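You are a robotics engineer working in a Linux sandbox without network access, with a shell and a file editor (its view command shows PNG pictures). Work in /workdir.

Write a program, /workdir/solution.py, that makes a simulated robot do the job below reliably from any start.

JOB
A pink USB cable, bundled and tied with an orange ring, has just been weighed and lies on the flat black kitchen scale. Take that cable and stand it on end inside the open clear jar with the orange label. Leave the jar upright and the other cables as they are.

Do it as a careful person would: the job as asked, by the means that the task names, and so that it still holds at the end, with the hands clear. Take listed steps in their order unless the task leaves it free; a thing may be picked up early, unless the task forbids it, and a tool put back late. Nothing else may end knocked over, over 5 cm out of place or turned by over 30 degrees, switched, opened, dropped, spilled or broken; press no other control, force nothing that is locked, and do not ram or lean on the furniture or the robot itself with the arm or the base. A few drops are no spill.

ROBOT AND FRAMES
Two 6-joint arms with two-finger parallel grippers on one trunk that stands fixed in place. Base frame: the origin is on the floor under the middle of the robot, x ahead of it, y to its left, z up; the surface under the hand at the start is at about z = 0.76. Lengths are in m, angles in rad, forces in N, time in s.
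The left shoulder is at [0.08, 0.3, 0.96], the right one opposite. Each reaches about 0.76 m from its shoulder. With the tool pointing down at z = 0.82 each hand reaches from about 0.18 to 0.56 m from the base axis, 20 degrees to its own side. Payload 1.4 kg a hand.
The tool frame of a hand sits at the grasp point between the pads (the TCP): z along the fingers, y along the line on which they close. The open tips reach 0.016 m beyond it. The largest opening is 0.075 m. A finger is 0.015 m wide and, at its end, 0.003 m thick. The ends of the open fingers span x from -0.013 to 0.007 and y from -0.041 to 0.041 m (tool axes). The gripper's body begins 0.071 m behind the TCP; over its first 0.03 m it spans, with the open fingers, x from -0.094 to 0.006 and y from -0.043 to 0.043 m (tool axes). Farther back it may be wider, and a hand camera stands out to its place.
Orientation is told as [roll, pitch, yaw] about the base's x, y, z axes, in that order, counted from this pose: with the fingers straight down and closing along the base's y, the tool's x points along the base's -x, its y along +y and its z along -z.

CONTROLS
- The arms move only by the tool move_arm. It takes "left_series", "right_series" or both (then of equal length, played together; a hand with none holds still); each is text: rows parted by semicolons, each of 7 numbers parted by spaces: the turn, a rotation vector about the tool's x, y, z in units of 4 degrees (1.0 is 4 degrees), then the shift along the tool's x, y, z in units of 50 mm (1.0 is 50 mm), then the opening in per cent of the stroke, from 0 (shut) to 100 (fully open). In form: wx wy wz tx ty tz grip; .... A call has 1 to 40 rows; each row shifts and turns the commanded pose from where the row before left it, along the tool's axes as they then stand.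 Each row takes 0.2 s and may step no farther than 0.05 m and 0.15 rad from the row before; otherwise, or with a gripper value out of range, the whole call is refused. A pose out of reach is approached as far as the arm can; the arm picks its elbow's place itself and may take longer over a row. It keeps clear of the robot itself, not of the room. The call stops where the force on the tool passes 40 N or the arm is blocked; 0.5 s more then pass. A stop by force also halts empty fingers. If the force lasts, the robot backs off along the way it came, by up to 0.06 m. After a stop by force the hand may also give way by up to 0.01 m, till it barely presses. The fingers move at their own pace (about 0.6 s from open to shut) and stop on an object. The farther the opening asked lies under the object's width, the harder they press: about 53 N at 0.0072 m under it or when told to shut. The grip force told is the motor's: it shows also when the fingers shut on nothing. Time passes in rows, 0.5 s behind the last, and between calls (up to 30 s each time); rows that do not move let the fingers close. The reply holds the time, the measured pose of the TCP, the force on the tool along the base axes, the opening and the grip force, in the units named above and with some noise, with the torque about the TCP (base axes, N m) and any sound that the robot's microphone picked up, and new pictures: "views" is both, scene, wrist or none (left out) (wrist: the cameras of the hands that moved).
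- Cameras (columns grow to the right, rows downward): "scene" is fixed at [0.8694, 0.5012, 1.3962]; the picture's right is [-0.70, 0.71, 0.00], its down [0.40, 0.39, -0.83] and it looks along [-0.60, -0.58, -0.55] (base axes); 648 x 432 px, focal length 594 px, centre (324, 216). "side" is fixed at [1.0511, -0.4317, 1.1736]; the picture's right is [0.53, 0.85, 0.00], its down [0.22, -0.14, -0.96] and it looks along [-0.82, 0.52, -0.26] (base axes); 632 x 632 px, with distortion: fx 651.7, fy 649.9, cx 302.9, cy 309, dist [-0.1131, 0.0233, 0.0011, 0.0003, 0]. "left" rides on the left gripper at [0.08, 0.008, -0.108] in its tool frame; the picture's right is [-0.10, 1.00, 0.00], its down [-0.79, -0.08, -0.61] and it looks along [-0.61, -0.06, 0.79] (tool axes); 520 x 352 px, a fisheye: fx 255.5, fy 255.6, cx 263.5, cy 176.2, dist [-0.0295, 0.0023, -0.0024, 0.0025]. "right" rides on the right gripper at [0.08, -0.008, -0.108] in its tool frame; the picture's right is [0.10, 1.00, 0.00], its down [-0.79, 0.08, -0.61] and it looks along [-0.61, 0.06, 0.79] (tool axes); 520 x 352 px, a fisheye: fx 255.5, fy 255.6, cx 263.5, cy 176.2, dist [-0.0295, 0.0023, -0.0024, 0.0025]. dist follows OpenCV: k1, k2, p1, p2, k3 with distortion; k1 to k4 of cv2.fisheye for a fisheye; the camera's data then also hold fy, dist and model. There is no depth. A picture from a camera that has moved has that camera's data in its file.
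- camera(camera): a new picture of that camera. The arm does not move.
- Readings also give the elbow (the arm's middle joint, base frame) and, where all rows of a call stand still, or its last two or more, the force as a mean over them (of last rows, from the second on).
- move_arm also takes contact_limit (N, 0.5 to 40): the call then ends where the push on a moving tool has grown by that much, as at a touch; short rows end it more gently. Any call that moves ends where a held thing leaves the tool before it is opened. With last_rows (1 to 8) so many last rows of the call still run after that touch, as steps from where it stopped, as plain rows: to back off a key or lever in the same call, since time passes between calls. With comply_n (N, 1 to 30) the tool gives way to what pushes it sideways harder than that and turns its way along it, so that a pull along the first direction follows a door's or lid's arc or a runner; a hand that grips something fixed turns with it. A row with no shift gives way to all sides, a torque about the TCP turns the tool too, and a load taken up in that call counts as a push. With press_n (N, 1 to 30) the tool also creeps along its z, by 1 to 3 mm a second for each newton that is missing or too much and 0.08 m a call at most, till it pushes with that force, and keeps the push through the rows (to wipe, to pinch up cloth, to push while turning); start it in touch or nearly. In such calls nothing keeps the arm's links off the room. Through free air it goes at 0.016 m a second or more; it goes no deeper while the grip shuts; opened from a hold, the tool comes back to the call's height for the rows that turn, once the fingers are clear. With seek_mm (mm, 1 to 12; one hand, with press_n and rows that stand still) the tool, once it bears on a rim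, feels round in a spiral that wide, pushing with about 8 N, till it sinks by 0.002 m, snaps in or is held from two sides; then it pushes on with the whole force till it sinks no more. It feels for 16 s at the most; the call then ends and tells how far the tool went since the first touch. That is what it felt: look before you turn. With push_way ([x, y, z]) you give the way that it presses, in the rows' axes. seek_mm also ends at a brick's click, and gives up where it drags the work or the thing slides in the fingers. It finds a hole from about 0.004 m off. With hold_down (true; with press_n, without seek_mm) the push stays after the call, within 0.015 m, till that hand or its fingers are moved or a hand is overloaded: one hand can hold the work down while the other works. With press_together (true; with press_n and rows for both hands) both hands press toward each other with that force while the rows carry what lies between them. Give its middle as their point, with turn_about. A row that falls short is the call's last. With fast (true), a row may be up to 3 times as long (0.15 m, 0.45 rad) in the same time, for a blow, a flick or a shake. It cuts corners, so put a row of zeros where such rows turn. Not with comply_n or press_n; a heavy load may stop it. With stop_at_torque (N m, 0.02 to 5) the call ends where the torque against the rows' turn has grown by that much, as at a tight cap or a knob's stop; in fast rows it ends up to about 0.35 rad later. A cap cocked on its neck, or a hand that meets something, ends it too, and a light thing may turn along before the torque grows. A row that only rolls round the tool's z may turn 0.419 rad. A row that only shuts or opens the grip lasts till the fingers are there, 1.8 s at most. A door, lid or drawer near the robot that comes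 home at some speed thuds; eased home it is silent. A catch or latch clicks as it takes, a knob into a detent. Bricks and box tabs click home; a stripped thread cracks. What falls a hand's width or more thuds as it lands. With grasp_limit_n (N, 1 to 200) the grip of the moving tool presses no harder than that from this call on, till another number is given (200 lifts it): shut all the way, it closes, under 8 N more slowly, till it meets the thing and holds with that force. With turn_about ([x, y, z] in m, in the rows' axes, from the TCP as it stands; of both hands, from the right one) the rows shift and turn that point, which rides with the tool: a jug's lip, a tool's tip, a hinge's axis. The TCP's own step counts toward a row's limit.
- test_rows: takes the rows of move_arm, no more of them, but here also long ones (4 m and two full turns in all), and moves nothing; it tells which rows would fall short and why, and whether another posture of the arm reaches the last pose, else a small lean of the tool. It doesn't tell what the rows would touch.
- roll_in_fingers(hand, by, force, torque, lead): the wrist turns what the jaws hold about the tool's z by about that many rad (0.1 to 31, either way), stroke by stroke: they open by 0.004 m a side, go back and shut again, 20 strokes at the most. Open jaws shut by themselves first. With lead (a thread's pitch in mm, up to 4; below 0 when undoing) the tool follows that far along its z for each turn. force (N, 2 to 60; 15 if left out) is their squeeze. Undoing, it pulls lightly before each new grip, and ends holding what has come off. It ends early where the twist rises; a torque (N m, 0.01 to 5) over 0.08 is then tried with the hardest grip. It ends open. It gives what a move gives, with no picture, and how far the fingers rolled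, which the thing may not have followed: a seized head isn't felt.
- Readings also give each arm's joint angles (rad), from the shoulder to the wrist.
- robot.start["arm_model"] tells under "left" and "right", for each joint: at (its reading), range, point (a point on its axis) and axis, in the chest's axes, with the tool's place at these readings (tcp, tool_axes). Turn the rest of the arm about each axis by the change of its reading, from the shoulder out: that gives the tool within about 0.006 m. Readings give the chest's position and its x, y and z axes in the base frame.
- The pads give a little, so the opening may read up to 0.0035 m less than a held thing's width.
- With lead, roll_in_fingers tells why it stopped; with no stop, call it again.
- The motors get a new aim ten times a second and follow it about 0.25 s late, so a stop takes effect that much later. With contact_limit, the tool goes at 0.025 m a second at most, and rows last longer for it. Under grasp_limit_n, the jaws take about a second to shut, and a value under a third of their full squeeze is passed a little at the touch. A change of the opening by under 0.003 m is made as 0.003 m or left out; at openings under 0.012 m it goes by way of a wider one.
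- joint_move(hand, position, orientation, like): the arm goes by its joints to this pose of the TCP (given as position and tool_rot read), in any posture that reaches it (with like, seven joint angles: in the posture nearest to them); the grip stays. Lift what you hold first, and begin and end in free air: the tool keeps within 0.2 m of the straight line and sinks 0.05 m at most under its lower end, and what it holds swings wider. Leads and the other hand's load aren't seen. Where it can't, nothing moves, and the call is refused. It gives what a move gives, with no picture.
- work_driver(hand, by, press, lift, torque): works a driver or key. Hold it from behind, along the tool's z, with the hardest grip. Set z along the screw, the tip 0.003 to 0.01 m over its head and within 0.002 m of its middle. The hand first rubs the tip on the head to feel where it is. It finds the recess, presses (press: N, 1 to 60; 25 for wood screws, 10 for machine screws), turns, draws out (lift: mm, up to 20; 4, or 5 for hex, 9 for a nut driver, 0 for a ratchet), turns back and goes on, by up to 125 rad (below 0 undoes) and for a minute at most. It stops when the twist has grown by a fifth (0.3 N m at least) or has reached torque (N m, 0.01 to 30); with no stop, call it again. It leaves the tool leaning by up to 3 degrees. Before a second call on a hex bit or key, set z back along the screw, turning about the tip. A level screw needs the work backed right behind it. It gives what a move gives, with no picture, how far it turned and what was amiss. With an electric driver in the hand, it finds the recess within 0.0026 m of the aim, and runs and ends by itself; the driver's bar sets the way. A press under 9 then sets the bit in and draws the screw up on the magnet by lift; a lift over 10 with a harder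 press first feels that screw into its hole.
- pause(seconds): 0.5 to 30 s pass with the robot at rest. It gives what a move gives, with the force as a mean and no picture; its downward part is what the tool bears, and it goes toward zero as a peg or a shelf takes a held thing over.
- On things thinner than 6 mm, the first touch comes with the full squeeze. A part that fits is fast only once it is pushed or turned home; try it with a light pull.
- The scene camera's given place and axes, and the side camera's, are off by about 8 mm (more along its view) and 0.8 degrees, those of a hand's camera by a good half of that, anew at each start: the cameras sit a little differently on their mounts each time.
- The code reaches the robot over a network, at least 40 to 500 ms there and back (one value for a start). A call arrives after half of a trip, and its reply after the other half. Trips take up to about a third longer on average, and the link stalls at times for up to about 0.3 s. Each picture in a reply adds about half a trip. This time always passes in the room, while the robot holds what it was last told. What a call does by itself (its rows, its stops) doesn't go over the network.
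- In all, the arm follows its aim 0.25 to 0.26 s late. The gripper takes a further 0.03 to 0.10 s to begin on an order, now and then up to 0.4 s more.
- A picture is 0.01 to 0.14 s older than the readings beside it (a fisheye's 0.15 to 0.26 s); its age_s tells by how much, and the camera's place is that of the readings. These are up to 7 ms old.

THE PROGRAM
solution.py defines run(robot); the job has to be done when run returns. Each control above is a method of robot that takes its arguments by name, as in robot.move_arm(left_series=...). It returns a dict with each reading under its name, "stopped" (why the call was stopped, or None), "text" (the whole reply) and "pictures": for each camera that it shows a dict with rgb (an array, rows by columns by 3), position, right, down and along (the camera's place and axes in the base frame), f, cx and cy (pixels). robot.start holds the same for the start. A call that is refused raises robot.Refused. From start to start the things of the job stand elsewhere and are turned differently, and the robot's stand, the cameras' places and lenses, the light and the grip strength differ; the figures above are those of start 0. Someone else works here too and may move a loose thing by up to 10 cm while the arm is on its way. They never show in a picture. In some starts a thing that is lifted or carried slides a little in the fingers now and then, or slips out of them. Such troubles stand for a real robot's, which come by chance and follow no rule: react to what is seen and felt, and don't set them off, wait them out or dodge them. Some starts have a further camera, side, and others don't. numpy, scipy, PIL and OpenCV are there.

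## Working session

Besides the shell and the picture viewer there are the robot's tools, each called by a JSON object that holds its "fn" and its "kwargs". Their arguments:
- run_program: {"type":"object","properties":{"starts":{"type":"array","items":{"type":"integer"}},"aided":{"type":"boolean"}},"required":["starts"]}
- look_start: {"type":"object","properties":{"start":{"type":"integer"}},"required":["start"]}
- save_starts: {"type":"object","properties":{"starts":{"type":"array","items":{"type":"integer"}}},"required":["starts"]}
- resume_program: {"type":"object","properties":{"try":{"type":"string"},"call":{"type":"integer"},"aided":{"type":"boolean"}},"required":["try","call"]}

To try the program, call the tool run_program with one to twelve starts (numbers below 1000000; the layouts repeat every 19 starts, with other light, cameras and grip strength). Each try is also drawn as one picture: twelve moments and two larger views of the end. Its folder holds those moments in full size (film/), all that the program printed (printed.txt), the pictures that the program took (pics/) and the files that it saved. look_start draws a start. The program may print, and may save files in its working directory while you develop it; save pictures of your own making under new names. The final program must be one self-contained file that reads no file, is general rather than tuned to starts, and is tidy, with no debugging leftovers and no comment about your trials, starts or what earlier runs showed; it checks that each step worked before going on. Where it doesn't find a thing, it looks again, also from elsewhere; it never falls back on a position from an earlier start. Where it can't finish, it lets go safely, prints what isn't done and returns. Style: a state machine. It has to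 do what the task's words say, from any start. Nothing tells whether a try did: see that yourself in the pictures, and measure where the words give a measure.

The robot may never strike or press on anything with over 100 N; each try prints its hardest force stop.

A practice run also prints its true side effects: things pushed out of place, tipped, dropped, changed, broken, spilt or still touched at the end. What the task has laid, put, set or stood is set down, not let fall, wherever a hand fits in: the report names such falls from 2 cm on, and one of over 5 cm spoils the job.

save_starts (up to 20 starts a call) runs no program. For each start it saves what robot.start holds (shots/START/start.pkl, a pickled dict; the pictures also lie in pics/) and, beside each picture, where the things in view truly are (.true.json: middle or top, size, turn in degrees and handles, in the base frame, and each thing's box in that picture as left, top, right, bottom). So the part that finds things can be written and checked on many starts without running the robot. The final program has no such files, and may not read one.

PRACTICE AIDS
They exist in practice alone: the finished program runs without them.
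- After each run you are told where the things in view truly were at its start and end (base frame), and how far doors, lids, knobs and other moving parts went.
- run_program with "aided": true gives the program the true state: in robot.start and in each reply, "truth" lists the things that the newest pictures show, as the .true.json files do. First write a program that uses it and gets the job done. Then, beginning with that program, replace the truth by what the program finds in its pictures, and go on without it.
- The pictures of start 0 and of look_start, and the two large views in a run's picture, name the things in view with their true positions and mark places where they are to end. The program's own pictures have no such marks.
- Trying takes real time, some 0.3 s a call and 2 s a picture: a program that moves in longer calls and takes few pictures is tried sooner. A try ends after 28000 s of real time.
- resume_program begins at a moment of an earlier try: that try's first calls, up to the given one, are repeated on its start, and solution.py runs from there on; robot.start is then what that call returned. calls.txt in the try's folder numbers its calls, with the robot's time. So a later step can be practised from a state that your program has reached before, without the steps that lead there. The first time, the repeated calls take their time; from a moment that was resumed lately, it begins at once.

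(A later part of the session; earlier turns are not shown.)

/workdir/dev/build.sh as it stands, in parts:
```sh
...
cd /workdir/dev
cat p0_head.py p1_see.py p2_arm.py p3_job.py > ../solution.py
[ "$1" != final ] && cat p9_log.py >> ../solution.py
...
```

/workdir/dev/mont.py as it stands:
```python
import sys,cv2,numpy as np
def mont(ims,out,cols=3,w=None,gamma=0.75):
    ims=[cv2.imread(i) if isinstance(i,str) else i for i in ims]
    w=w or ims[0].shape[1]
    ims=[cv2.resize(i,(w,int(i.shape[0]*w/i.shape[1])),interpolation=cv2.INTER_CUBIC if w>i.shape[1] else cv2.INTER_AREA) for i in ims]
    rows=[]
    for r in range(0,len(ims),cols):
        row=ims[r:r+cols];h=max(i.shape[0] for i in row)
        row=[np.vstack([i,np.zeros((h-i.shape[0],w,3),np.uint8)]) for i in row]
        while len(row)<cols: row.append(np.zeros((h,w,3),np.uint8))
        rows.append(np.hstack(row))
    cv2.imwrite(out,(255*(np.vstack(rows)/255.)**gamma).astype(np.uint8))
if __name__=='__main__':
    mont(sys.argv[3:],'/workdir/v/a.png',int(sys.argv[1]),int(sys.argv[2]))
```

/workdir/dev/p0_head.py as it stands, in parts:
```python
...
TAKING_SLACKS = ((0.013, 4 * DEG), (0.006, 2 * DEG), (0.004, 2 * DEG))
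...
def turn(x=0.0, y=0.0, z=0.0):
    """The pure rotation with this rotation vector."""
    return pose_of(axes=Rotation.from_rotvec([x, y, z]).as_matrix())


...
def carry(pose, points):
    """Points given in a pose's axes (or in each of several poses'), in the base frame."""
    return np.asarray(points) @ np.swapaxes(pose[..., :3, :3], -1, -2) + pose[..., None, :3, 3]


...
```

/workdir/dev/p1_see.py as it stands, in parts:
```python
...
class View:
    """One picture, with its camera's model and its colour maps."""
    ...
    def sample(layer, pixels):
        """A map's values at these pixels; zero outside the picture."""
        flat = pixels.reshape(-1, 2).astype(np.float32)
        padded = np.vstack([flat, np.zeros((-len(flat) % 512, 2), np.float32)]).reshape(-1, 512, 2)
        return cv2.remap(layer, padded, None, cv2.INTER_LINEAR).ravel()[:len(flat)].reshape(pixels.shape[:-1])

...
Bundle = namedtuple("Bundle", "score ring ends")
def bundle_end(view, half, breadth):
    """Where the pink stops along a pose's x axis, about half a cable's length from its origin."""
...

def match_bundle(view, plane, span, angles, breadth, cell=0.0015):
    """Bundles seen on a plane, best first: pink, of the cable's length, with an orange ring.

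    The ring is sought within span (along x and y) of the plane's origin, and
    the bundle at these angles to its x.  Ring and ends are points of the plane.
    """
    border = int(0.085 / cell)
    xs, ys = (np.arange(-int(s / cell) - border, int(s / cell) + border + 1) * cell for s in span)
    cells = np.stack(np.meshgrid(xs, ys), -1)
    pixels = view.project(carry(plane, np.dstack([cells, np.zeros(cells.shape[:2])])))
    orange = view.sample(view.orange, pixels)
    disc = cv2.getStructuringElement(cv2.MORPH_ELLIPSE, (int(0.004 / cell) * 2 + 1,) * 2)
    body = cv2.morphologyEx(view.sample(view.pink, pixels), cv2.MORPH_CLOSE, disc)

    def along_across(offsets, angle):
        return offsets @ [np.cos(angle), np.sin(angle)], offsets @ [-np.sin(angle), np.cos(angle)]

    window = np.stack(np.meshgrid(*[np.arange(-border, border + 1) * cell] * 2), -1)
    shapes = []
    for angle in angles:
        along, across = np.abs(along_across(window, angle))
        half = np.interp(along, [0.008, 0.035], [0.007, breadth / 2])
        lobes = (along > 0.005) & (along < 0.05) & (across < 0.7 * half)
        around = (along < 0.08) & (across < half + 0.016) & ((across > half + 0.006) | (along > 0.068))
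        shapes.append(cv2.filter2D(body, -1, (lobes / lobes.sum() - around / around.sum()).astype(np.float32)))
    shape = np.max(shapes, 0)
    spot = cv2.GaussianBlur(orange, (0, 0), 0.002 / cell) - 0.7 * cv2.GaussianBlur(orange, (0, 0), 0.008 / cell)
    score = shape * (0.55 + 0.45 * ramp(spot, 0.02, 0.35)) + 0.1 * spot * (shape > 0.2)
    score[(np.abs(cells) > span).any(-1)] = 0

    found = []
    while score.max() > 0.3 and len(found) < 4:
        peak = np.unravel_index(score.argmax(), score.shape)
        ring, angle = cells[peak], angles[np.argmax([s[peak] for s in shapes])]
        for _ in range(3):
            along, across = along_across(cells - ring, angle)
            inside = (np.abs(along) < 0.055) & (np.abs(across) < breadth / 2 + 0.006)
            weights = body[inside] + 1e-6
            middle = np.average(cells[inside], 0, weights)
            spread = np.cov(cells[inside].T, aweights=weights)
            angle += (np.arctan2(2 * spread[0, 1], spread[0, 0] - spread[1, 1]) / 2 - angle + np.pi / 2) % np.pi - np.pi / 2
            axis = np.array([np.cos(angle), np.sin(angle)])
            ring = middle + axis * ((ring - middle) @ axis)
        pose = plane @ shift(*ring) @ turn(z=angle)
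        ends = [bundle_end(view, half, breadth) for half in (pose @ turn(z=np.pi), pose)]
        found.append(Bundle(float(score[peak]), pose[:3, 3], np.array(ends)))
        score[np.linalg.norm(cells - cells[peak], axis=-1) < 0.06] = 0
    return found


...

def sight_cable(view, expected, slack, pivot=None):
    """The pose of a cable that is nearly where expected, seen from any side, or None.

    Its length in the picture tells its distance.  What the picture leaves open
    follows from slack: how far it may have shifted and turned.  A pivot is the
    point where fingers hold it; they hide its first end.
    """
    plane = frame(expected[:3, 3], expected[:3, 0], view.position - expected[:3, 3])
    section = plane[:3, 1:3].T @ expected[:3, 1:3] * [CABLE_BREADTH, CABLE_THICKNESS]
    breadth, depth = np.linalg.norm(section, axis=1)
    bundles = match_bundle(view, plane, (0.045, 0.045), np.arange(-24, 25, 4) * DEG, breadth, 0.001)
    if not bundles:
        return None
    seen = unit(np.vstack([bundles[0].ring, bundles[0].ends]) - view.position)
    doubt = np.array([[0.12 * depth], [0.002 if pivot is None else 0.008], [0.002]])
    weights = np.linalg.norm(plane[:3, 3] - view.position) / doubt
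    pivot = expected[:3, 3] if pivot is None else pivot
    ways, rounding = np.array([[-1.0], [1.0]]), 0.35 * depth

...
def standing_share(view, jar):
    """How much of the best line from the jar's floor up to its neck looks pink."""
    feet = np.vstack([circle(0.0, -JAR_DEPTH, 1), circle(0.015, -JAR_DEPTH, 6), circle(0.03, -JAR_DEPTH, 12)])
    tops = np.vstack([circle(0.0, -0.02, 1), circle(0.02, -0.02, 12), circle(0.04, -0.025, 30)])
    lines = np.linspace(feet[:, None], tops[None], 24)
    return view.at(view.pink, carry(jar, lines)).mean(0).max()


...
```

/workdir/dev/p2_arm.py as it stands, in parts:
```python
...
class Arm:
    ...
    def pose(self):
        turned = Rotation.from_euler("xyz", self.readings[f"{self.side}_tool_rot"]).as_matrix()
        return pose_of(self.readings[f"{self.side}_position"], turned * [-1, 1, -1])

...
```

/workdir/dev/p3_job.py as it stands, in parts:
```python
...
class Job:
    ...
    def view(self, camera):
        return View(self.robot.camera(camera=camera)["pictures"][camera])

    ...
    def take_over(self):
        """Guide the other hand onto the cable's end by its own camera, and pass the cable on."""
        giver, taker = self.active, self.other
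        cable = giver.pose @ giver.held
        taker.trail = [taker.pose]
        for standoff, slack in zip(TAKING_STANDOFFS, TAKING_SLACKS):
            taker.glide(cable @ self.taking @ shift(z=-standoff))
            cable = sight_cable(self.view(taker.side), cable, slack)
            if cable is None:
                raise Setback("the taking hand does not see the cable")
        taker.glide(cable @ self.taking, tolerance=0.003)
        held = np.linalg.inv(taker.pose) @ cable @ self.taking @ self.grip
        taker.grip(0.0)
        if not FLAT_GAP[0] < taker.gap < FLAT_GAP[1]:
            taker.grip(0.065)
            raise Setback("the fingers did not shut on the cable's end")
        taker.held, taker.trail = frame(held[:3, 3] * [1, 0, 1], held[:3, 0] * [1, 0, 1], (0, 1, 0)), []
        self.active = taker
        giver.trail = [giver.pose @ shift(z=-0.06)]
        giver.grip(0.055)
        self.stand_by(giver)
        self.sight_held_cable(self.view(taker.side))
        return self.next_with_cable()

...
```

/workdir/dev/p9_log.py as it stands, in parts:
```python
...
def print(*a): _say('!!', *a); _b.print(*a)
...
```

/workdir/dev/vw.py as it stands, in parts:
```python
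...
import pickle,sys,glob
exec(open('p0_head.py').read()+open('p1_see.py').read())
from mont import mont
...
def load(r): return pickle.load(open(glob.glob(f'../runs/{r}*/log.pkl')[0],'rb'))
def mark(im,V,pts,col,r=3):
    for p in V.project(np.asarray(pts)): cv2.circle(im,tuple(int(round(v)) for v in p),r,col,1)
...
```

{"fn": "run_program", "kwargs": {"starts": [32,33,34,35,36,37,38,39], "aided": true}}

```text
start 32: the program ran to its end; ended at 137 s after 95 calls; force stops 0; side effects: none; picture: runs/013_start32/film.png
truly, at the start (base frame, m): pink tied USB cable middle [0.517, -0.099, 0.785], turned -90.0 degrees; clear cable jar middle [0.487, 0.202, 0.828], turned 149.0 degrees; kitchen scale tare button middle [0.414, -0.155, 0.779], slid to -0.0 (shut 0.0, open 0.002); kitchen scale middle [0.5, -0.1, 0.769], turned -90.0 degrees; copper wool tip cleaner middle [0.67, 0.193, 0.776], turned -90.0 degrees; holder jaw middle [0.704, 0.268, 0.776], slid to -0.0 (shut 0.0, open 0.03); circuit board holder middle [0.705, 0.267, 0.769], turned -112.0 degrees; rosin dish middle [0.711, 0.323, 0.763], turned -90.0 degrees; glass dipping dish middle [0.7, -0.135, 0.77], turned -90.0 degrees; soldering iron cord middle [0.745, -0.269, 0.768]; green wide USB plug middle [0.641, 0.045, 0.763], turned 114.0 degrees; green small USB plug middle [0.637, -0.034, 0.764], turned -122.0 degrees; copper wire spool middle [0.759, 0.414, 0.775], turned -90.0 degrees; loose orange rubber ring middle [0.707, -0.075, 0.761]; paste pot lid middle [0.801, 0.316, 0.784], turned -90.0 degrees; green solder spool middle [0.793, 0.26, 0.775], turned -110.0 degrees
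truly, at the end (base frame, m): pink tied USB cable middle [0.503, 0.193, 0.821], turned 163.0 degrees; clear cable jar middle [0.487, 0.202, 0.828], turned 149.0 degrees; kitchen scale tare button middle [0.414, -0.155, 0.779], slid to -0.0 (shut 0.0, open 0.002); kitchen scale middle [0.5, -0.1, 0.769], turned -90.0 degrees; copper wool tip cleaner middle [0.67, 0.193, 0.776], turned -90.0 degrees; holder jaw middle [0.704, 0.268, 0.776], slid to -0.0 (shut 0.0, open 0.03); circuit board holder middle [0.705, 0.267, 0.769], turned -112.0 degrees; rosin dish middle [0.711, 0.323, 0.763], turned -90.0 degrees; glass dipping dish middle [0.7, -0.135, 0.77], turned -90.0 degrees
truly, parts that move: kitchen scale tare button slides from 0 (shut) to 2 (open) mm: -0 at the start, -0 to -0 on the way, -0 at the end; holder jaw slides from 0 (shut) to 30 (open) mm: -0 at the start, -0 to -0 on the way, -0 at the end; lamp shade turns from -25 (shut) to 35 (open) degrees: -0 at the start, -0 to -0 on the way, -0 at the end
FAULT drop_lift True
PRESENT: the cable has slipped out of the right hand
Done: the cable stands in the jar.

start 33: the program ran to its end; ended at 232 s after 168 calls; force stops 0; side effects: none; picture: runs/013_start33/film.png
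truly, at the start (base frame, m): pink tied USB cable middle [0.567, -0.149, 0.785], turned -90.0 degrees; clear cable jar middle [0.492, 0.204, 0.828], turned -59.0 degrees; kitchen scale tare button middle [0.464, -0.205, 0.779], slid to -0.0 (shut 0.0, open 0.002); kitchen scale middle [0.55, -0.15, 0.769], turned -90.0 degrees; copper wool tip cleaner middle [0.72, 0.143, 0.776], turned -90.0 degrees; holder jaw middle [0.754, 0.218, 0.776], slid to -0.0 (shut 0.0, open 0.03); circuit board holder middle [0.755, 0.217, 0.769], turned -112.0 degrees; green small USB plug middle [0.687, -0.084, 0.764], turned -122.0 degrees; rosin dish middle [0.761, 0.273, 0.763], turned -90.0 degrees; glass dipping dish middle [0.75, -0.185, 0.77], turned -90.0 degrees; soldering iron cord middle [0.795, -0.319, 0.768]; loose orange rubber ring middle [0.757, -0.125, 0.761]; copper wire spool middle [0.809, 0.364, 0.775], turned -90.0 degrees; green wide USB plug middle [0.691, -0.005, 0.763], turned 114.0 degrees; green untied USB cable middle [0.739, -0.05, 0.764]
truly, at the end (base frame, m): pink tied USB cable middle [0.475, 0.21, 0.821], turned -14.0 degrees; clear cable jar middle [0.492, 0.204, 0.828], turned -59.0 degrees; kitchen scale tare button middle [0.464, -0.205, 0.779], slid to -0.0 (shut 0.0, open 0.002); kitchen scale middle [0.55, -0.15, 0.769], turned -90.0 degrees
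truly, parts that move: kitchen scale tare button slides from 0 (shut) to 2 (open) mm: -0 at the start, -0 to -0 on the way, -0 at the end; holder jaw slides from 0 (shut) to 30 (open) mm: -0 at the start, -0 to -0 on the way, -0 at the end; lamp shade turns from -25 (shut) to 35 (open) degrees: -0 at the start, -0 to -0 on the way, -0 at the end
FAULT drop_meet True
TAKE_OVER: the taking hand does not see the cable
TAKE_OVER: the taking hand does not see the cable
Done: the cable stands in the jar.

start 34: the program ran to its end; ended at 178 s after 116 calls; force stops 0; side effects: none; picture: runs/013_start34/film.png
truly, at the start (base frame, m): pink tied USB cable middle [0.517, -0.149, 0.785], turned -90.0 degrees; clear cable jar middle [0.462, 0.138, 0.828], turned 111.0 degrees; kitchen scale tare button middle [0.414, -0.205, 0.779], slid to -0.0 (shut 0.0, open 0.002); kitchen scale middle [0.5, -0.15, 0.769], turned -90.0 degrees; copper wool tip cleaner middle [0.67, 0.143, 0.776], turned -90.0 degrees; holder jaw middle [0.704, 0.218, 0.776], slid to -0.0 (shut 0.0, open 0.03); circuit board holder middle [0.705, 0.217, 0.769], turned -112.0 degrees; rosin dish middle [0.711, 0.273, 0.763], turned -90.0 degrees; glass dipping dish middle [0.7, -0.185, 0.77], turned -90.0 degrees; green small USB plug middle [0.637, -0.084, 0.764], turned -122.0 degrees; soldering iron cord middle [0.745, -0.319, 0.768]; loose orange rubber ring middle [0.707, -0.125, 0.761]; copper wire spool middle [0.759, 0.364, 0.775], turned -90.0 degrees; green wide USB plug middle [0.641, -0.005, 0.763], turned 114.0 degrees; green untied USB cable middle [0.689, -0.05, 0.764]; paste pot lid middle [0.801, 0.266, 0.784], turned -90.0 degrees
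truly, at the end (base frame, m): pink tied USB cable middle [0.444, 0.143, 0.821], turned -24.0 degrees; clear cable jar middle [0.462, 0.138, 0.828], turned 111.0 degrees; kitchen scale tare button middle [0.414, -0.205, 0.779], slid to -0.0 (shut 0.0, open 0.002); kitchen scale middle [0.5, -0.15, 0.769], turned -90.0 degrees; copper wool tip cleaner middle [0.67, 0.143, 0.776], turned -90.0 degrees; holder jaw middle [0.704, 0.218, 0.776], slid to -0.0 (shut 0.0, open 0.03); green small USB plug middle [0.637, -0.084, 0.764], turned -122.0 degrees; circuit board holder middle [0.705, 0.217, 0.769], turned -112.0 degrees; rosin dish middle [0.711, 0.273, 0.763], turned -90.0 degrees; glass dipping dish middle [0.7, -0.185, 0.77], turned -90.0 degrees
truly, parts that move: kitchen scale tare button slides from 0 (shut) to 2 (open) mm: -0 at the start, -0 to -0 on the way, -0 at the end; holder jaw slides from 0 (shut) to 30 (open) mm: -0 at the start, -0 to -0 on the way, -0 at the end; lamp shade turns from -25 (shut) to 35 (open) degrees: -0 at the start, -0 to -0 on the way, -0 at the end
FAULT drop_taken True
CARRY: the cable has slipped out of the left hand
Done: the cable stands in the jar.

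start 35: the program ran to its end; ended at 447 s after 288 calls; force stops 0; side effects: none; picture: runs/013_start35/film.png
truly, at the start (base frame, m): pink tied USB cable middle [0.517, -0.149, 0.785], turned -90.0 degrees; clear cable jar middle [0.426, 0.137, 0.828], turned -122.0 degrees; kitchen scale tare button middle [0.414, -0.205, 0.779], slid to -0.0 (shut 0.0, open 0.002); kitchen scale middle [0.5, -0.15, 0.769], turned -90.0 degrees; copper wool tip cleaner middle [0.67, 0.143, 0.776], turned -90.0 degrees; holder jaw middle [0.704, 0.218, 0.776], slid to -0.0 (shut 0.0, open 0.03); rosin dish middle [0.711, 0.273, 0.763], turned -90.0 degrees; circuit board holder middle [0.705, 0.217, 0.769], turned -112.0 degrees; glass dipping dish middle [0.7, -0.185, 0.77], turned -90.0 degrees; green small USB plug middle [0.637, -0.084, 0.764], turned -122.0 degrees; soldering iron cord middle [0.745, -0.319, 0.768]; copper wire spool middle [0.759, 0.364, 0.775], turned -90.0 degrees; green wide USB plug middle [0.641, -0.005, 0.763], turned 114.0 degrees; green untied USB cable middle [0.689, -0.05, 0.764]; paste pot lid middle [0.801, 0.266, 0.784], turned -90.0 degrees; blue small USB plug middle [0.754, -0.125, 0.764], turned -112.0 degrees
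truly, at the end (base frame, m): pink tied USB cable middle [0.439, 0.314, 0.767], turned 44.0 degrees; clear cable jar middle [0.426, 0.137, 0.828], turned -122.0 degrees; kitchen scale tare button middle [0.414, -0.205, 0.779], slid to -0.0 (shut 0.0, open 0.002); kitchen scale middle [0.5, -0.15, 0.769], turned -90.0 degrees; copper wool tip cleaner middle [0.67, 0.143, 0.776], turned -90.0 degrees; holder jaw middle [0.704, 0.218, 0.776], slid to -0.0 (shut 0.0, open 0.03); green small USB plug middle [0.637, -0.084, 0.764], turned -122.0 degrees; circuit board holder middle [0.705, 0.217, 0.769], turned -112.0 degrees; rosin dish middle [0.711, 0.273, 0.763], turned -90.0 degrees; glass dipping dish middle [0.7, -0.185, 0.77], turned -90.0 degrees
truly, parts that move: kitchen scale tare button slides from 0 (shut) to 2 (open) mm: -0 at the start, -0 to -0 on the way, -0 at the end; holder jaw slides from 0 (shut) to 30 (open) mm: -0 at the start, -0 to -0 on the way, -0 at the end; straight tweezers leaf turns from 0 (shut) to 3 (open) degrees: -0 at the start, -0 to -0 on the way, -0 at the end
FAULT drop_left True
CARRY: the cable has slipped out of the left hand
TAKE_OVER: the fingers did not shut on the cable's end
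TAKE_OVER: the fingers did not shut on the cable's end
TAKE_OVER: the fingers did not shut on the cable's end
TAKE_OVER: the fingers did not shut on the cable's end
TAKE_OVER: the fingers did not shut on the cable's end
TAKE_OVER: the fingers did not shut on the cable's end
TAKE_OVER: the fingers did not shut on the cable's end
TAKE_OVER: the fingers did not shut on the cable's end
TAKE_OVER: the fingers did not shut on the cable's end
TAKE_OVER: the fingers did not shut on the cable's end
Not done: the cable is not seen standing in the jar.

start 36: the program ran to its end; ended at 147 s after 107 calls; force stops 0; side effects: none; picture: runs/013_start36/film.png
truly, at the start (base frame, m): pink tied USB cable middle [0.467, -0.199, 0.785], turned -90.0 degrees; clear cable jar middle [0.449, 0.021, 0.828], turned 70.0 degrees; kitchen scale tare button middle [0.364, -0.255, 0.779], slid to -0.0 (shut 0.0, open 0.002); kitchen scale middle [0.45, -0.2, 0.769], turned -90.0 degrees; green small USB plug middle [0.587, -0.134, 0.764], turned -122.0 degrees; glass dipping dish middle [0.65, -0.235, 0.77], turned -90.0 degrees; rosin dish middle [0.661, 0.223, 0.763], turned -90.0 degrees; holder jaw middle [0.654, 0.168, 0.776], slid to -0.0 (shut 0.0, open 0.03); circuit board holder middle [0.655, 0.167, 0.769], turned -112.0 degrees; loose orange rubber ring middle [0.657, -0.175, 0.761]; copper wool tip cleaner middle [0.62, 0.093, 0.776], turned -90.0 degrees; soldering iron cord middle [0.695, -0.369, 0.768]; copper wire spool middle [0.709, 0.314, 0.775], turned -90.0 degrees; green wide USB plug middle [0.591, -0.055, 0.763], turned 114.0 degrees; green untied USB cable middle [0.639, -0.1, 0.764]; blue small USB plug middle [0.704, -0.175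, 0.764], turned -112.0 degrees
truly, at the end (base frame, m): pink tied USB cable middle [0.449, 0.022, 0.821], turned 1.0 degrees; clear cable jar middle [0.445, 0.021, 0.828], turned 65.0 degrees; kitchen scale tare button middle [0.364, -0.255, 0.779], slid to -0.0 (shut 0.0, open 0.002); kitchen scale middle [0.45, -0.2, 0.769], turned -90.0 degrees; green small USB plug middle [0.587, -0.134, 0.764], turned -122.0 degrees; glass dipping dish middle [0.65, -0.235, 0.77], turned -90.0 degrees; holder jaw middle [0.654, 0.168, 0.776], slid to -0.0 (shut 0.0, open 0.03); rosin dish middle [0.661, 0.223, 0.763], turned -90.0 degrees; copper wool tip cleaner middle [0.62, 0.093, 0.776], turned -90.0 degrees; circuit board holder middle [0.655, 0.167, 0.769], turned -112.0 degrees; loose orange rubber ring middle [0.657, -0.175, 0.761]; green wide USB plug middle [0.591, -0.055, 0.763], turned 114.0 degrees; green untied USB cable middle [0.639, -0.1, 0.764]; copper wire spool middle [0.709, 0.314, 0.775], turned -90.0 degrees; soldering iron cord middle [0.695, -0.369, 0.768]; blue small USB plug middle [0.704, -0.175, 0.764], turned -112.0 degrees
truly, parts that move: kitchen scale tare button slides from 0 (shut) to 2 (open) mm: -0 at the start, -0 to -0 on the way, -0 at the end; holder jaw slides from 0 (shut) to 30 (open) mm: -0 at the start, -0 to -0 on the way, -0 at the end
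FAULT drop_over True
LOWER: the cable has slipped out of the left hand
REACH: no hand can get at the cable
REACH: no hand can get at the cable
REACH: no hand can get at the cable
REACH: no hand can get at the cable
REACH: no hand can get at the cable
REACH: no hand can get at the cable
REACH: no hand can get at the cable
REACH: no hand can get at the cable
REACH: no hand can get at the cable
REACH: no hand can get at the cable
Not done: the cable is not seen standing in the jar.

start 37: the program ran to its end; ended at 95 s after 56 calls; force stops 0; side effects: none; picture: runs/013_start37/film.png
truly, at the start (base frame, m): pink tied USB cable middle [0.467, -0.099, 0.785], turned -90.0 degrees; clear cable jar middle [0.437, 0.16, 0.828], turned 98.0 degrees; kitchen scale tare button middle [0.364, -0.155, 0.779], slid to -0.0 (shut 0.0, open 0.002); kitchen scale middle [0.45, -0.1, 0.769], turned -90.0 degrees; copper wool tip cleaner middle [0.62, 0.193, 0.776], turned -90.0 degrees; holder jaw middle [0.654, 0.268, 0.776], slid to -0.0 (shut 0.0, open 0.03); circuit board holder middle [0.655, 0.267, 0.769], turned -112.0 degrees; rosin dish middle [0.661, 0.323, 0.763], turned -90.0 degrees; soldering iron cord middle [0.695, -0.269, 0.768]; glass dipping dish middle [0.65, -0.135, 0.77], turned -90.0 degrees; green wide USB plug middle [0.591, 0.045, 0.763], turned 114.0 degrees; copper wire spool middle [0.709, 0.414, 0.775], turned -90.0 degrees; green small USB plug middle [0.587, -0.034, 0.764], turned -122.0 degrees; paste pot lid middle [0.751, 0.316, 0.784], turned -90.0 degrees; loose orange rubber ring middle [0.657, -0.075, 0.761]; green solder spool middle [0.743, 0.26, 0.775], turned -110.0 degrees
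truly, at the end (base frame, m): pink tied USB cable middle [0.476, -0.115, 0.795], turned 78.0 degrees; clear cable jar middle [0.437, 0.16, 0.828], turned 98.0 degrees; kitchen scale tare button middle [0.364, -0.155, 0.779], slid to -0.0 (shut 0.0, open 0.002); kitchen scale middle [0.45, -0.1, 0.769], turned -90.0 degrees; copper wool tip cleaner middle [0.62, 0.193, 0.776], turned -90.0 degrees; holder jaw middle [0.654, 0.268, 0.776], slid to -0.0 (shut 0.0, open 0.03); circuit board holder middle [0.655, 0.267, 0.769], turned -112.0 degrees; rosin dish middle [0.661, 0.323, 0.763], turned -90.0 degrees; glass dipping dish middle [0.65, -0.135, 0.77], turned -90.0 degrees; green wide USB plug middle [0.591, 0.045, 0.763], turned 114.0 degrees; soldering iron cord middle [0.695, -0.269, 0.768]; green small USB plug middle [0.587, -0.034, 0.764], turned -122.0 degrees; loose orange rubber ring middle [0.657, -0.075, 0.761]
truly, parts that move: kitchen scale tare button slides from 0 (shut) to 2 (open) mm: -0 at the start, -0 to -0 on the way, -0 at the end; holder jaw slides from 0 (shut) to 30 (open) mm: -0 at the start, -0 to -0 on the way, -0 at the end
FAULT give_up True
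CARRY: injected
Not done: the cable is not seen standing in the jar.

start 38: the program ran to its end; ended at 125 s after 76 calls; force stops 0; side effects: none; picture: runs/013_start38/film.png
truly, at the start (base frame, m): pink tied USB cable middle [0.517, -0.149, 0.785], turned -90.0 degrees; clear cable jar middle [0.534, 0.206, 0.828], turned -128.0 degrees; kitchen scale tare button middle [0.414, -0.205, 0.779], slid to -0.0 (shut 0.0, open 0.002); kitchen scale middle [0.5, -0.15, 0.769], turned -90.0 degrees; copper wool tip cleaner middle [0.67, 0.143, 0.776], turned -90.0 degrees; holder jaw middle [0.704, 0.218, 0.776], slid to -0.0 (shut 0.0, open 0.03); rosin dish middle [0.711, 0.273, 0.763], turned -90.0 degrees; circuit board holder middle [0.705, 0.217, 0.769], turned -112.0 degrees; glass dipping dish middle [0.7, -0.185, 0.77], turned -90.0 degrees; green small USB plug middle [0.637, -0.084, 0.764], turned -122.0 degrees; soldering iron cord middle [0.745, -0.319, 0.768]; loose orange rubber ring middle [0.707, -0.125, 0.761]; copper wire spool middle [0.759, 0.364, 0.775], turned -90.0 degrees; green wide USB plug middle [0.641, -0.005, 0.763], turned 114.0 degrees; green untied USB cable middle [0.689, -0.05, 0.764]; paste pot lid middle [0.801, 0.266, 0.784], turned -90.0 degrees
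truly, at the end (base frame, m): pink tied USB cable middle [0.552, 0.204, 0.821], turned 170.0 degrees; clear cable jar middle [0.534, 0.206, 0.828], turned -128.0 degrees; kitchen scale tare button middle [0.414, -0.205, 0.779], slid to -0.0 (shut 0.0, open 0.002); kitchen scale middle [0.5, -0.15, 0.769], turned -90.0 degrees; copper wool tip cleaner middle [0.67, 0.143, 0.776], turned -90.0 degrees; holder jaw middle [0.704, 0.218, 0.776], slid to -0.0 (shut 0.0, open 0.03); circuit board holder middle [0.705, 0.217, 0.769], turned -112.0 degrees; green small USB plug middle [0.637, -0.084, 0.764], turned -122.0 degrees; rosin dish middle [0.711, 0.273, 0.763], turned -90.0 degrees; glass dipping dish middle [0.7, -0.185, 0.77], turned -90.0 degrees
truly, parts that move: kitchen scale tare button slides from 0 (shut) to 2 (open) mm: -0 at the start, -0 to -0 on the way, -0 at the end; holder jaw slides from 0 (shut) to 30 (open) mm: -0 at the start, -0 to -0 on the way, -0 at the end; lamp shade turns from -25 (shut) to 35 (open) degrees: -0 at the start, -0 to -0 on the way, -0 at the end; straight tweezers leaf turns from 0 (shut) to 3 (open) degrees: -0 at the start, -0 to -0 on the way, -0 at the end
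FAULT jar_off True
Done: the cable stands in the jar.

start 39: the program ran to its end; ended at 119 s after 76 calls; force stops 0; side effects: none; picture: runs/013_start39/film.png
truly, at the start (base frame, m): pink tied USB cable middle [0.517, -0.149, 0.785], turned -90.0 degrees; clear cable jar middle [0.464, 0.081, 0.828], turned -144.0 degrees; kitchen scale tare button middle [0.414, -0.205, 0.779], slid to -0.0 (shut 0.0, open 0.002); kitchen scale middle [0.5, -0.15, 0.769], turned -90.0 degrees; copper wool tip cleaner middle [0.67, 0.143, 0.776], turned -90.0 degrees; holder jaw middle [0.704, 0.218, 0.776], slid to -0.0 (shut 0.0, open 0.03); circuit board holder middle [0.705, 0.217, 0.769], turned -112.0 degrees; rosin dish middle [0.711, 0.273, 0.763], turned -90.0 degrees; glass dipping dish middle [0.7, -0.185, 0.77], turned -90.0 degrees; green small USB plug middle [0.637, -0.084, 0.764], turned -122.0 degrees; soldering iron cord middle [0.745, -0.319, 0.768]; loose orange rubber ring middle [0.707, -0.125, 0.761]; copper wire spool middle [0.759, 0.364, 0.775], turned -90.0 degrees; green wide USB plug middle [0.641, -0.005, 0.763], turned 114.0 degrees; green untied USB cable middle [0.689, -0.05, 0.764]; paste pot lid middle [0.801, 0.266, 0.784], turned -90.0 degrees
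truly, at the end (base frame, m): pink tied USB cable middle [0.482, 0.072, 0.821], turned 153.0 degrees; clear cable jar middle [0.464, 0.081, 0.828], turned -144.0 degrees; kitchen scale tare button middle [0.414, -0.205, 0.779], slid to -0.0 (shut 0.0, open 0.002); kitchen scale middle [0.5, -0.15, 0.769], turned -90.0 degrees; copper wool tip cleaner middle [0.67, 0.143, 0.776], turned -90.0 degrees; holder jaw middle [0.704, 0.218, 0.776], slid to -0.0 (shut 0.0, open 0.03); green small USB plug middle [0.637, -0.084, 0.764], turned -122.0 degrees; circuit board holder middle [0.705, 0.217, 0.769], turned -112.0 degrees; rosin dish middle [0.711, 0.273, 0.763], turned -90.0 degrees; glass dipping dish middle [0.7, -0.185, 0.77], turned -90.0 degrees
truly, parts that move: kitchen scale tare button slides from 0 (shut) to 2 (open) mm: -0 at the start, -0 to -0 on the way, -0 at the end; holder jaw slides from 0 (shut) to 30 (open) mm: -0 at the start, -0 to -0 on the way, -0 at the end; lamp shade turns from -25 (shut) to 35 (open) degrees: -0 at the start, -0 to -0 on the way, -0 at the end
FAULT cable_off True
Done: the cable stands in the jar.
```

```bash
cd /workdir/dev && awk '/== survey/{n++} n==2' ../runs/013_start35/trace.txt | sed 's/ jar (.*//' | grep -v "find_jar" | cut -c1-150 | sed -n '12,70p'; echo; awk '/== survey/{n++} n==2' ../runs/013_start36/trace.txt | sed 's/ jar (.*//' | cut -c1-150 | head -18
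```

```text
   l sweep 4.1s [0.442 0.289 0.87 ] err [1 2 1] 1d gap 0.0749 q [  3  39  77  66  90 -13]
  #19 left cable ([0.454, 0.296, 0.779], 167.0, [0.76, 0.798])
     lying_cables#19: [(array([0.454, 0.294, 0.784]), 0.81)]
     sight_cable#19: [0.454 0.294 0.782] moved [ 0  0 -3] tool [-13   9  88] ax [ 0.998 -0.032  0.047]
  #20 scene cable ([0.454, 0.296, 0.779], 167.0, [0.76, 0.798])
== grasp t=78.8
   l glide 2.3s [0.45  0.292 0.829] err [ 0 -3  2] 0d gap 0.055
  #21 left cable ([0.454, 0.296, 0.779], 167.0, [0.76, 0.798])
     sight_cable#21: [0.453 0.296 0.78 ] moved [-2  2 -1] tool [-4  3 48] ax [ 0.997 -0.004  0.082]
   l glide 2.3s [0.449 0.298 0.807] err [0 2 0] 0d gap 0.055
   l feel_down 8.6s [0.449 0.298 0.775] (0.05,) went [  0   0 -31] F [-0.21, -0.52, 4.57] gap 0.055
  #22 left cable ([0.454, 0.296, 0.779], 167.0, [0.76, 0.798])
     sight_cable#22: [0.45  0.295 0.781] moved [-2  0  1] tool [-2 -3 -6] ax [ 0.992 -0.003  0.13 ]
   l grip 1.4s [0.449 0.3   0.775] (0.034,) went [0 2 0] F [-1.93, 0.07, 2.36] gap 0.0339
   l feel_down 1.3s [0.45  0.3   0.775] (0.008,) went [0 0 0] F [-2.12, -0.4, 3.65] gap 0.0339
   l grip 1.3s [0.45  0.3   0.775] (0.0,) went [0 0 0] F [-1.01, -0.24, 1.93] gap 0.0125
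   l glide 3.2s [0.43  0.295 0.867] err [-1  0  0] 0d gap 0.0125
== present t=101.4
  #23 scene cable ([0.434, 0.296, 0.869], 167.0, [0.85, 0.888])
   l sweep 6.3s [0.408 0.206 0.957] err [2 0 2] 1d gap 0.0125 q [ -9  21 103  63  47  84]
  #24 left cable ([0.412, 0.205, 0.953], -82.0, [0.9, 1.006])
     sight_cable#24: [0.407 0.206 0.958] moved [-1 -5 -1] tool [ 1  1 -1] ax [0.997 0.032 0.075]
   r sweep 3.9s [0.374 0.109 1.028] err [-1 -5 -2] 1d gap 0.0647 q [44 16 96 15 75 60]
== take_over t=111.6
   r glide 1.0s [0.377 0.115 1.032] err [1 1 1] 0d gap 0.0647
  #25 right cable ([0.412, 0.205, 0.953], -82.0, [0.9, 1.006])
     sight_cable#25: [0.398 0.203 0.97 ] moved [-9 -3 11] tool [ 21   6 107] ax [-0.456  0.063 -0.888]
   r glide 2.3s [0.381 0.136 1.031] err [-1  1  1] 0d gap 0.0647
  #26 right cable ([0.412, 0.205, 0.953], -82.0, [0.9, 1.006])
     sight_cable#26: [0.398 0.205 0.968] moved [ 0  2 -2] tool [17 -1 94] ax [-0.412 -0.022 -0.911]
   r glide 2.4s [0.39  0.156 1.012] err [0 1 1] 0d gap 0.0647
  #27 right cable ([0.412, 0.205, 0.953], -82.0, [0.9, 1.006])
     sight_cable#27: [0.398 0.205 0.968] moved [ 0 -1  0] tool [16 -2 65] ax [-0.422 -0.002 -0.907]
   r glide 1.5s [0.4   0.174 0.991] err [-1 -1 -1] 0d gap 0.0647
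   r grip 1.4s [0.401 0.174 0.99 ] (0.0,) went [ 1  0 -1] F [-3.25, -4.02, -0.09] gap 0.0316
   r grip 1.4s [0.402 0.175 0.992] (0.065,) went [1 1 1] F [-1.39, -2.4, 0.17] gap 0.0647
!! TAKE_OVER: the fingers did not shut on the cable's end
== recover t=121.6
   r glide 1.9s [0.376 0.115 1.023] err [ 2  6 -6] 0d gap 0.0647

== survey t=79.1
   l sweep 2.9s [0.371 0.27  1.042] err [1 0 2] 1d gap 0.0 q [  0 -10 103  56  73 -25]
  #17 scene cable ([0.449, 0.022, 0.821], 1.0, [0.763, 0.879])
  #18 side cable ([0.449, 0.022, 0.821], 1.0, [0.763, 0.879])
  #19 left cable ([0.449, 0.022, 0.821], 1.0, [0.763, 0.879])
  #20 right cable ([0.449, 0.022, 0.821], 1.0, [0.763, 0.879])
     find_jar#17: [0.452 0.02  0.899] up [ 0.003 -0.004] score 0.65
     find_jar#18: None
     find_jar#19: [0.426 0.026 0.894] up [-0.05  -0.055] score 0.40
     find_jar#20: [0.433 0.017 0.875] up [0.029 0.035] score 0.60
     lying_cables#17: []
     lying_cables#18: [(array([0.395, 0.093, 0.784]), 0.71)]
     lying_cables#19: [(array([ 0.452, -0.009,  0.784]), 0.73)]
     lying_cables#20: []
== reach t=82.0
!! REACH: no hand can get at the cable
== recover t=82.0
```

```bash
cd /workdir/dev && cat > t6.py <<'E'
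from vw import *
from collections import defaultdict
D=defaultdict(list)
for f in sorted(glob.glob('../runs/01[0-3]*/log.pkl')):
    L=pickle.load(open(f,'rb'))
    for i,e in enumerate(L):
        full='013_start36' in f and i>=17
        if e['state']!='survey' and not (e['state']=='carry' and e['cam'] in('left','right')): continue
        if full and i>24: break
        for n,a,r in e['calls']:
            if n=='find_jar' and r and e['state']=='survey': D[e['cam'],full].append(round(float(standing_share(View(e['pic']),r[0])),2))
for k in sorted(D): print(k,len(D[k]),np.percentile(D[k],[0,50,90,100]))
E
python3 t6.py; awk '/== survey/{n++} n==2' ../runs/013_start33/trace.txt | sed 's/ jar (.*//' | grep -v "find_jar" | cut -c1-150 | sed -n '/== grasp/,$p' | grep -E "==|#|!!|grip"
```

```text
('left', False) 56 [0.02  0.06  0.445 0.62 ]
('left', True) 2 [0.96  0.965 0.969 0.97 ]
('right', False) 16 [0.03 0.31 0.47 0.48]
('right', True) 2 [0.91  0.915 0.919 0.92 ]
('scene', False) 54 [0.    0.315 0.605 0.79 ]
('scene', True) 2 [0.9   0.905 0.909 0.91 ]
('side', False) 35 [0.14  0.35  0.526 0.56 ]
== grasp t=65.7
  #23 left cable ([0.529, -0.011, 0.776], -103.0, [0.759, 0.792])
     sight_cable#23: [ 0.531 -0.028  0.775] moved [-2  1 -6] tool [-13  12  47] ax [0.991 0.009 0.135]
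  #24 left cable ([0.529, -0.011, 0.776], -103.0, [0.759, 0.792])
     sight_cable#24: [ 0.528 -0.028  0.774] moved [-3  0 -1] tool [-8  9 13] ax [ 0.99  -0.013  0.137]
  #25 left cable ([0.529, -0.011, 0.776], -103.0, [0.759, 0.792])
     sight_cable#25: [ 0.529 -0.026  0.773] moved [ 1  1 -1] tool [-9  6 14] ax [ 0.992 -0.015  0.126]
   l grip 1.4s [ 0.53  -0.032  0.789] (0.034,) went [ 0  1 -1] F [-3.19, 1.95, 2.55] gap 0.034
   l grip 1.4s [ 0.53  -0.033  0.789] (0.0,) went [0 0 0] F [-5.03, 3.0, 3.12] gap 0.0208
== present t=99.2
  #26 scene cable ([0.519, -0.001, 0.853], -101.0, [0.838, 0.868])
  #27 side cable ([0.519, -0.001, 0.853], -101.0, [0.838, 0.868])
  #28 right cable ([0.519, -0.001, 0.853], -101.0, [0.838, 0.868])
  #29 left cable ([0.497, 0.031, 0.96], -106.0, [0.915, 1.006])
     sight_cable#29: [0.492 0.02  0.96 ] moved [ 0 -1  1] tool [-8 -1 13] ax [ 0.994 -0.02   0.104]
== take_over t=108.0
  #30 right cable ([0.497, 0.031, 0.96], -106.0, [0.915, 1.006])
     sight_cable#30: [0.492 0.035 0.963] moved [ 0 15  2] tool [ 39  11 114] ax [-0.685  0.081 -0.724]
  #31 right cable ([0.497, 0.031, 0.96], -106.0, [0.915, 1.006])
     sight_cable#31: [0.489 0.034 0.963] moved [-3  0  0] tool [26  2 80] ax [-0.707  0.009 -0.707]
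  #32 right cable ([0.497, 0.031, 0.961], -106.0, [0.915, 1.006])
     sight_cable#32: None
!! TAKE_OVER: the taking hand does not see the cable
== recover t=115.2
```

```bash
cd /workdir/dev && python3 vw.py p 6 r013_start33 30 31 32
```

```text
(no output)
```

View /workdir/v/a.png

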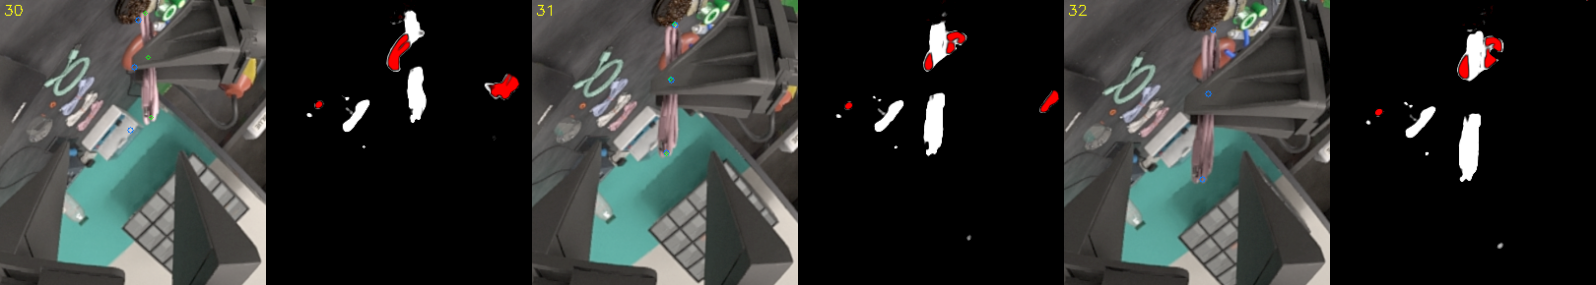

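```bash
cd /workdir/dev && cat > t7.py <<'E'
from vw import *
import vw
L=load('013_start33')
mb=vw.match_bundle
def spy(view,plane,*a,**k):
    r=mb(view,plane,*a,**k);I=np.linalg.inv(plane)
    for b in r: print('   ',round(b.score,2),np.round(1000*carry(I,[b.ring])[0,:2]),np.round(1000*carry(I,b.ends)[:,:2]).ravel())
    return r
vw.match_bundle=spy
for n in(30,31,32):
    e=L[n];a=e['calls'][0][1];print(n);print(sight_cable(View(e['pic']),*a) is not None)
E
python3 t7.py; cat rs.py
```

```text
30
    0.47 [-25.  10.] [-74.   5.  48.  17.]
True
31
    0.58 [-12.  -1.] [-64.  -1.  60.  -0.]
True
32
    0.45 [-18. -10.] [-53.   8.  35. -38.]
False
import sys;from vw import *
for r in sys.argv[1:]:
  L=load(r)
  for n,e in enumerate(L):
    for name,a,res in e['calls']:
        if name=='sight_cable':
            V=View(e['pic']);P=sight_cable(V,*a);T=np.linalg.inv(e['poses'][e['cam']])
            f=lambda P:None if P is None else f"{np.round((T@P)[:3,3]*1000)} {(T@P)[:3,0]}"
            print(n,e['state'],e['cam'],'exp',f(a[0]),'old',f(res),'new',f(P))
```

```bash
cd /workdir/dev && python3 - <<'E'
def sub(f,a,b):
    s=open(f).read(); assert s.count(a)==1,(f,a,s.count(a)); open(f,'w').write(s.replace(a,b))
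f='p1_see.py'
sub(f,'def match_bundle(view, plane, span, angles, breadth, cell=0.0015):','def match_bundle(view, plane, span, angles, breadth, cell, ring_shows=True):')
sub(f,"    orange = view.sample(view.orange, pixels)\n","    orange = view.sample(view.orange, pixels) * ring_shows\n")
sub(f,"lobes = (along > 0.005) & (along < 0.05)","lobes = (along > (0.005 if ring_shows else 0.018)) & (along < 0.05)")
sub(f,"    while score.max() > 0.3 and len(found) < 4:","    while score.max() > (0.3 if ring_shows else 0.2) and len(found) < 4:")
sub(f,'''        ends = [bundle_end(view, half, breadth) for half in (pose @ turn(z=np.pi), pose)]
        found.append(Bundle(float(score[peak]), pose[:3, 3], np.array(ends)))
''','''        ends = np.array([bundle_end(view, half, breadth) for half in (pose @ turn(z=np.pi), pose)])
        found.append(Bundle(float(score[peak]), pose[:3, 3] if ring_shows else ends.mean(0), ends))
''')
sub(f,'def sight_cable(view, expected, slack, pivot=None):','def sight_cable(view, expected, slack, pivot=None, ring_shows=True):')
sub(f,'breadth, 0.001)','breadth, 0.001, ring_shows)')
f='p3_job.py'
sub(f,'cable = sight_cable(self.view(taker.side), cable, slack)','cable = sight_cable(self.view(taker.side), cable, slack, ring_shows=False)')
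E
cat > t8.py <<'E'
"""re-run the take-over looks as a chain, with the hidden-ring model"""
from vw import *
import sys
from multiprocessing import Pool
def one(f):
    L=pickle.load(open(f,'rb'));out=f.split('/')[2];prev=None;res=[]
    for n,e in enumerate(L):
        for name,a,old in e['calls']:
            if name=='sight_cable' and e['state']=='take_over' and a[1] in TAKING_SLACKS:
                k=TAKING_SLACKS.index(a[1]);exp=a[0] if k==0 or prev is None else prev
                new=sight_cable(View(e['pic']),exp,a[1],ring_shows=False);prev=new
                if new is None: out+=f" [{n} None/{old is None}]"
                elif old is None: out+=f" [{n} ok/oldNone]"
                else:
                    d=1000*(np.linalg.inv(old)@new)[:3,3];out+=f" {np.round(d).astype(int)}"
                    res.append((k,np.linalg.norm(new[:3,3]-exp[:3,3]),np.linalg.norm(old[:3,3]-a[0][:3,3]),np.linalg.norm(d)))
    return out,res
R=Pool(2).map(one,sorted(glob.glob('../runs/01[0-3]*/log.pkl')))
for o,r in R:
    if 'None' in o or any(x[3]>5 for x in r): print(o[:200])
A=np.array([x for o,r in R for x in r])
for k in range(3): print(k,'step new',np.percentile(A[A[:,0]==k,1]*1000,[50,90,100]),'old',np.percentile(A[A[:,0]==k,2]*1000,[50,90,100]))
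E
OMP_NUM_THREADS=1 python3 t8.py
```

```text
010_start10 [ -6 -11  -1] [-5 -7  0] [-3 -4  0]
010_start15 [-21  -6   1] [-25  -8   0] [-25  -9   0]
010_start6 [2 4 0] [1 2 0] [1 1 0]
011_start20 [0 1 0] [0 0 0] [-6  1  0]
011_start24 [-10  -1   0] [-3 -2  0] [-2 -1  0]
012_start345609 [0 0 0] [0 1 0] [-5  0  0]
013_start32 [0 1 0] [0 1 0] [-10   3   0]
013_start33 [14 None/True] [2 0 0] [1 1 0] [32 ok/oldNone] [0 0 0] [0 1 0] [0 1 0] [ 0 -1  0] [-1 -1  0] [-1 -1  0]
013_start37 [-1 -2  0] [-10  -3   0] [-6 -5  0]
0 step new [14.959 23.931 31.851] old [14.983 22.865 32.867]
1 step new [ 1.959  4.941 13.618] old [ 2.45   4.929 13.423]
2 step new [1.886 3.611 6.498] old [1.987 3.464 7.468]
```

```bash
cd /workdir/dev && cat > t9.py <<'E'
from vw import *
import vw,sys
mb=vw.match_bundle;last=[]
def spy(view,plane,*a,**k):
    r=mb(view,plane,*a,**k);last[:]=r;return r
vw.match_bundle=spy
ims=[]
for x in sys.argv[1:]:
    r,k=x.split(':');L=load(r+'/../'+r)
    e,(nm,a,old)=[(e,c) for e in L for c in e['calls'] if c[0]=='sight_cable' and e['state']=='take_over' and c[1][1] in TAKING_SLACKS][int(k)]
    V=View(e['pic']);new=sight_cable(V,a[0],a[1],ring_shows=False)
    im=V.rgb.astype(np.uint8)[:,:,::-1].copy();pk=cv2.cvtColor((V.deep_pink*255).astype(np.uint8),cv2.COLOR_GRAY2BGR)
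    X=[[x,0,0] for x in(-.0585,0,.0585)]
    for i in(im,pk):
        mark(i,V,carry(old,X),(255,100,0),2);mark(i,V,last[0].ends,(0,0,255),3)
        if new is not None: mark(i,V,carry(new,X),(0,255,0),1)
    ims+=[im[0:210,190:340].copy(),pk[0:210,190:340].copy()]
mont(ims,'/workdir/v/a.png',10,160*1)
E
python3 t9.py 010_start15:0 010_start10:0 013_start32:2 013_start37:1 011_start20:2 && python3 -c "
import cv2;i=cv2.imread('/workdir/v/a.png');print(i.shape)"
```

```text
(224, 1600, 3)
```

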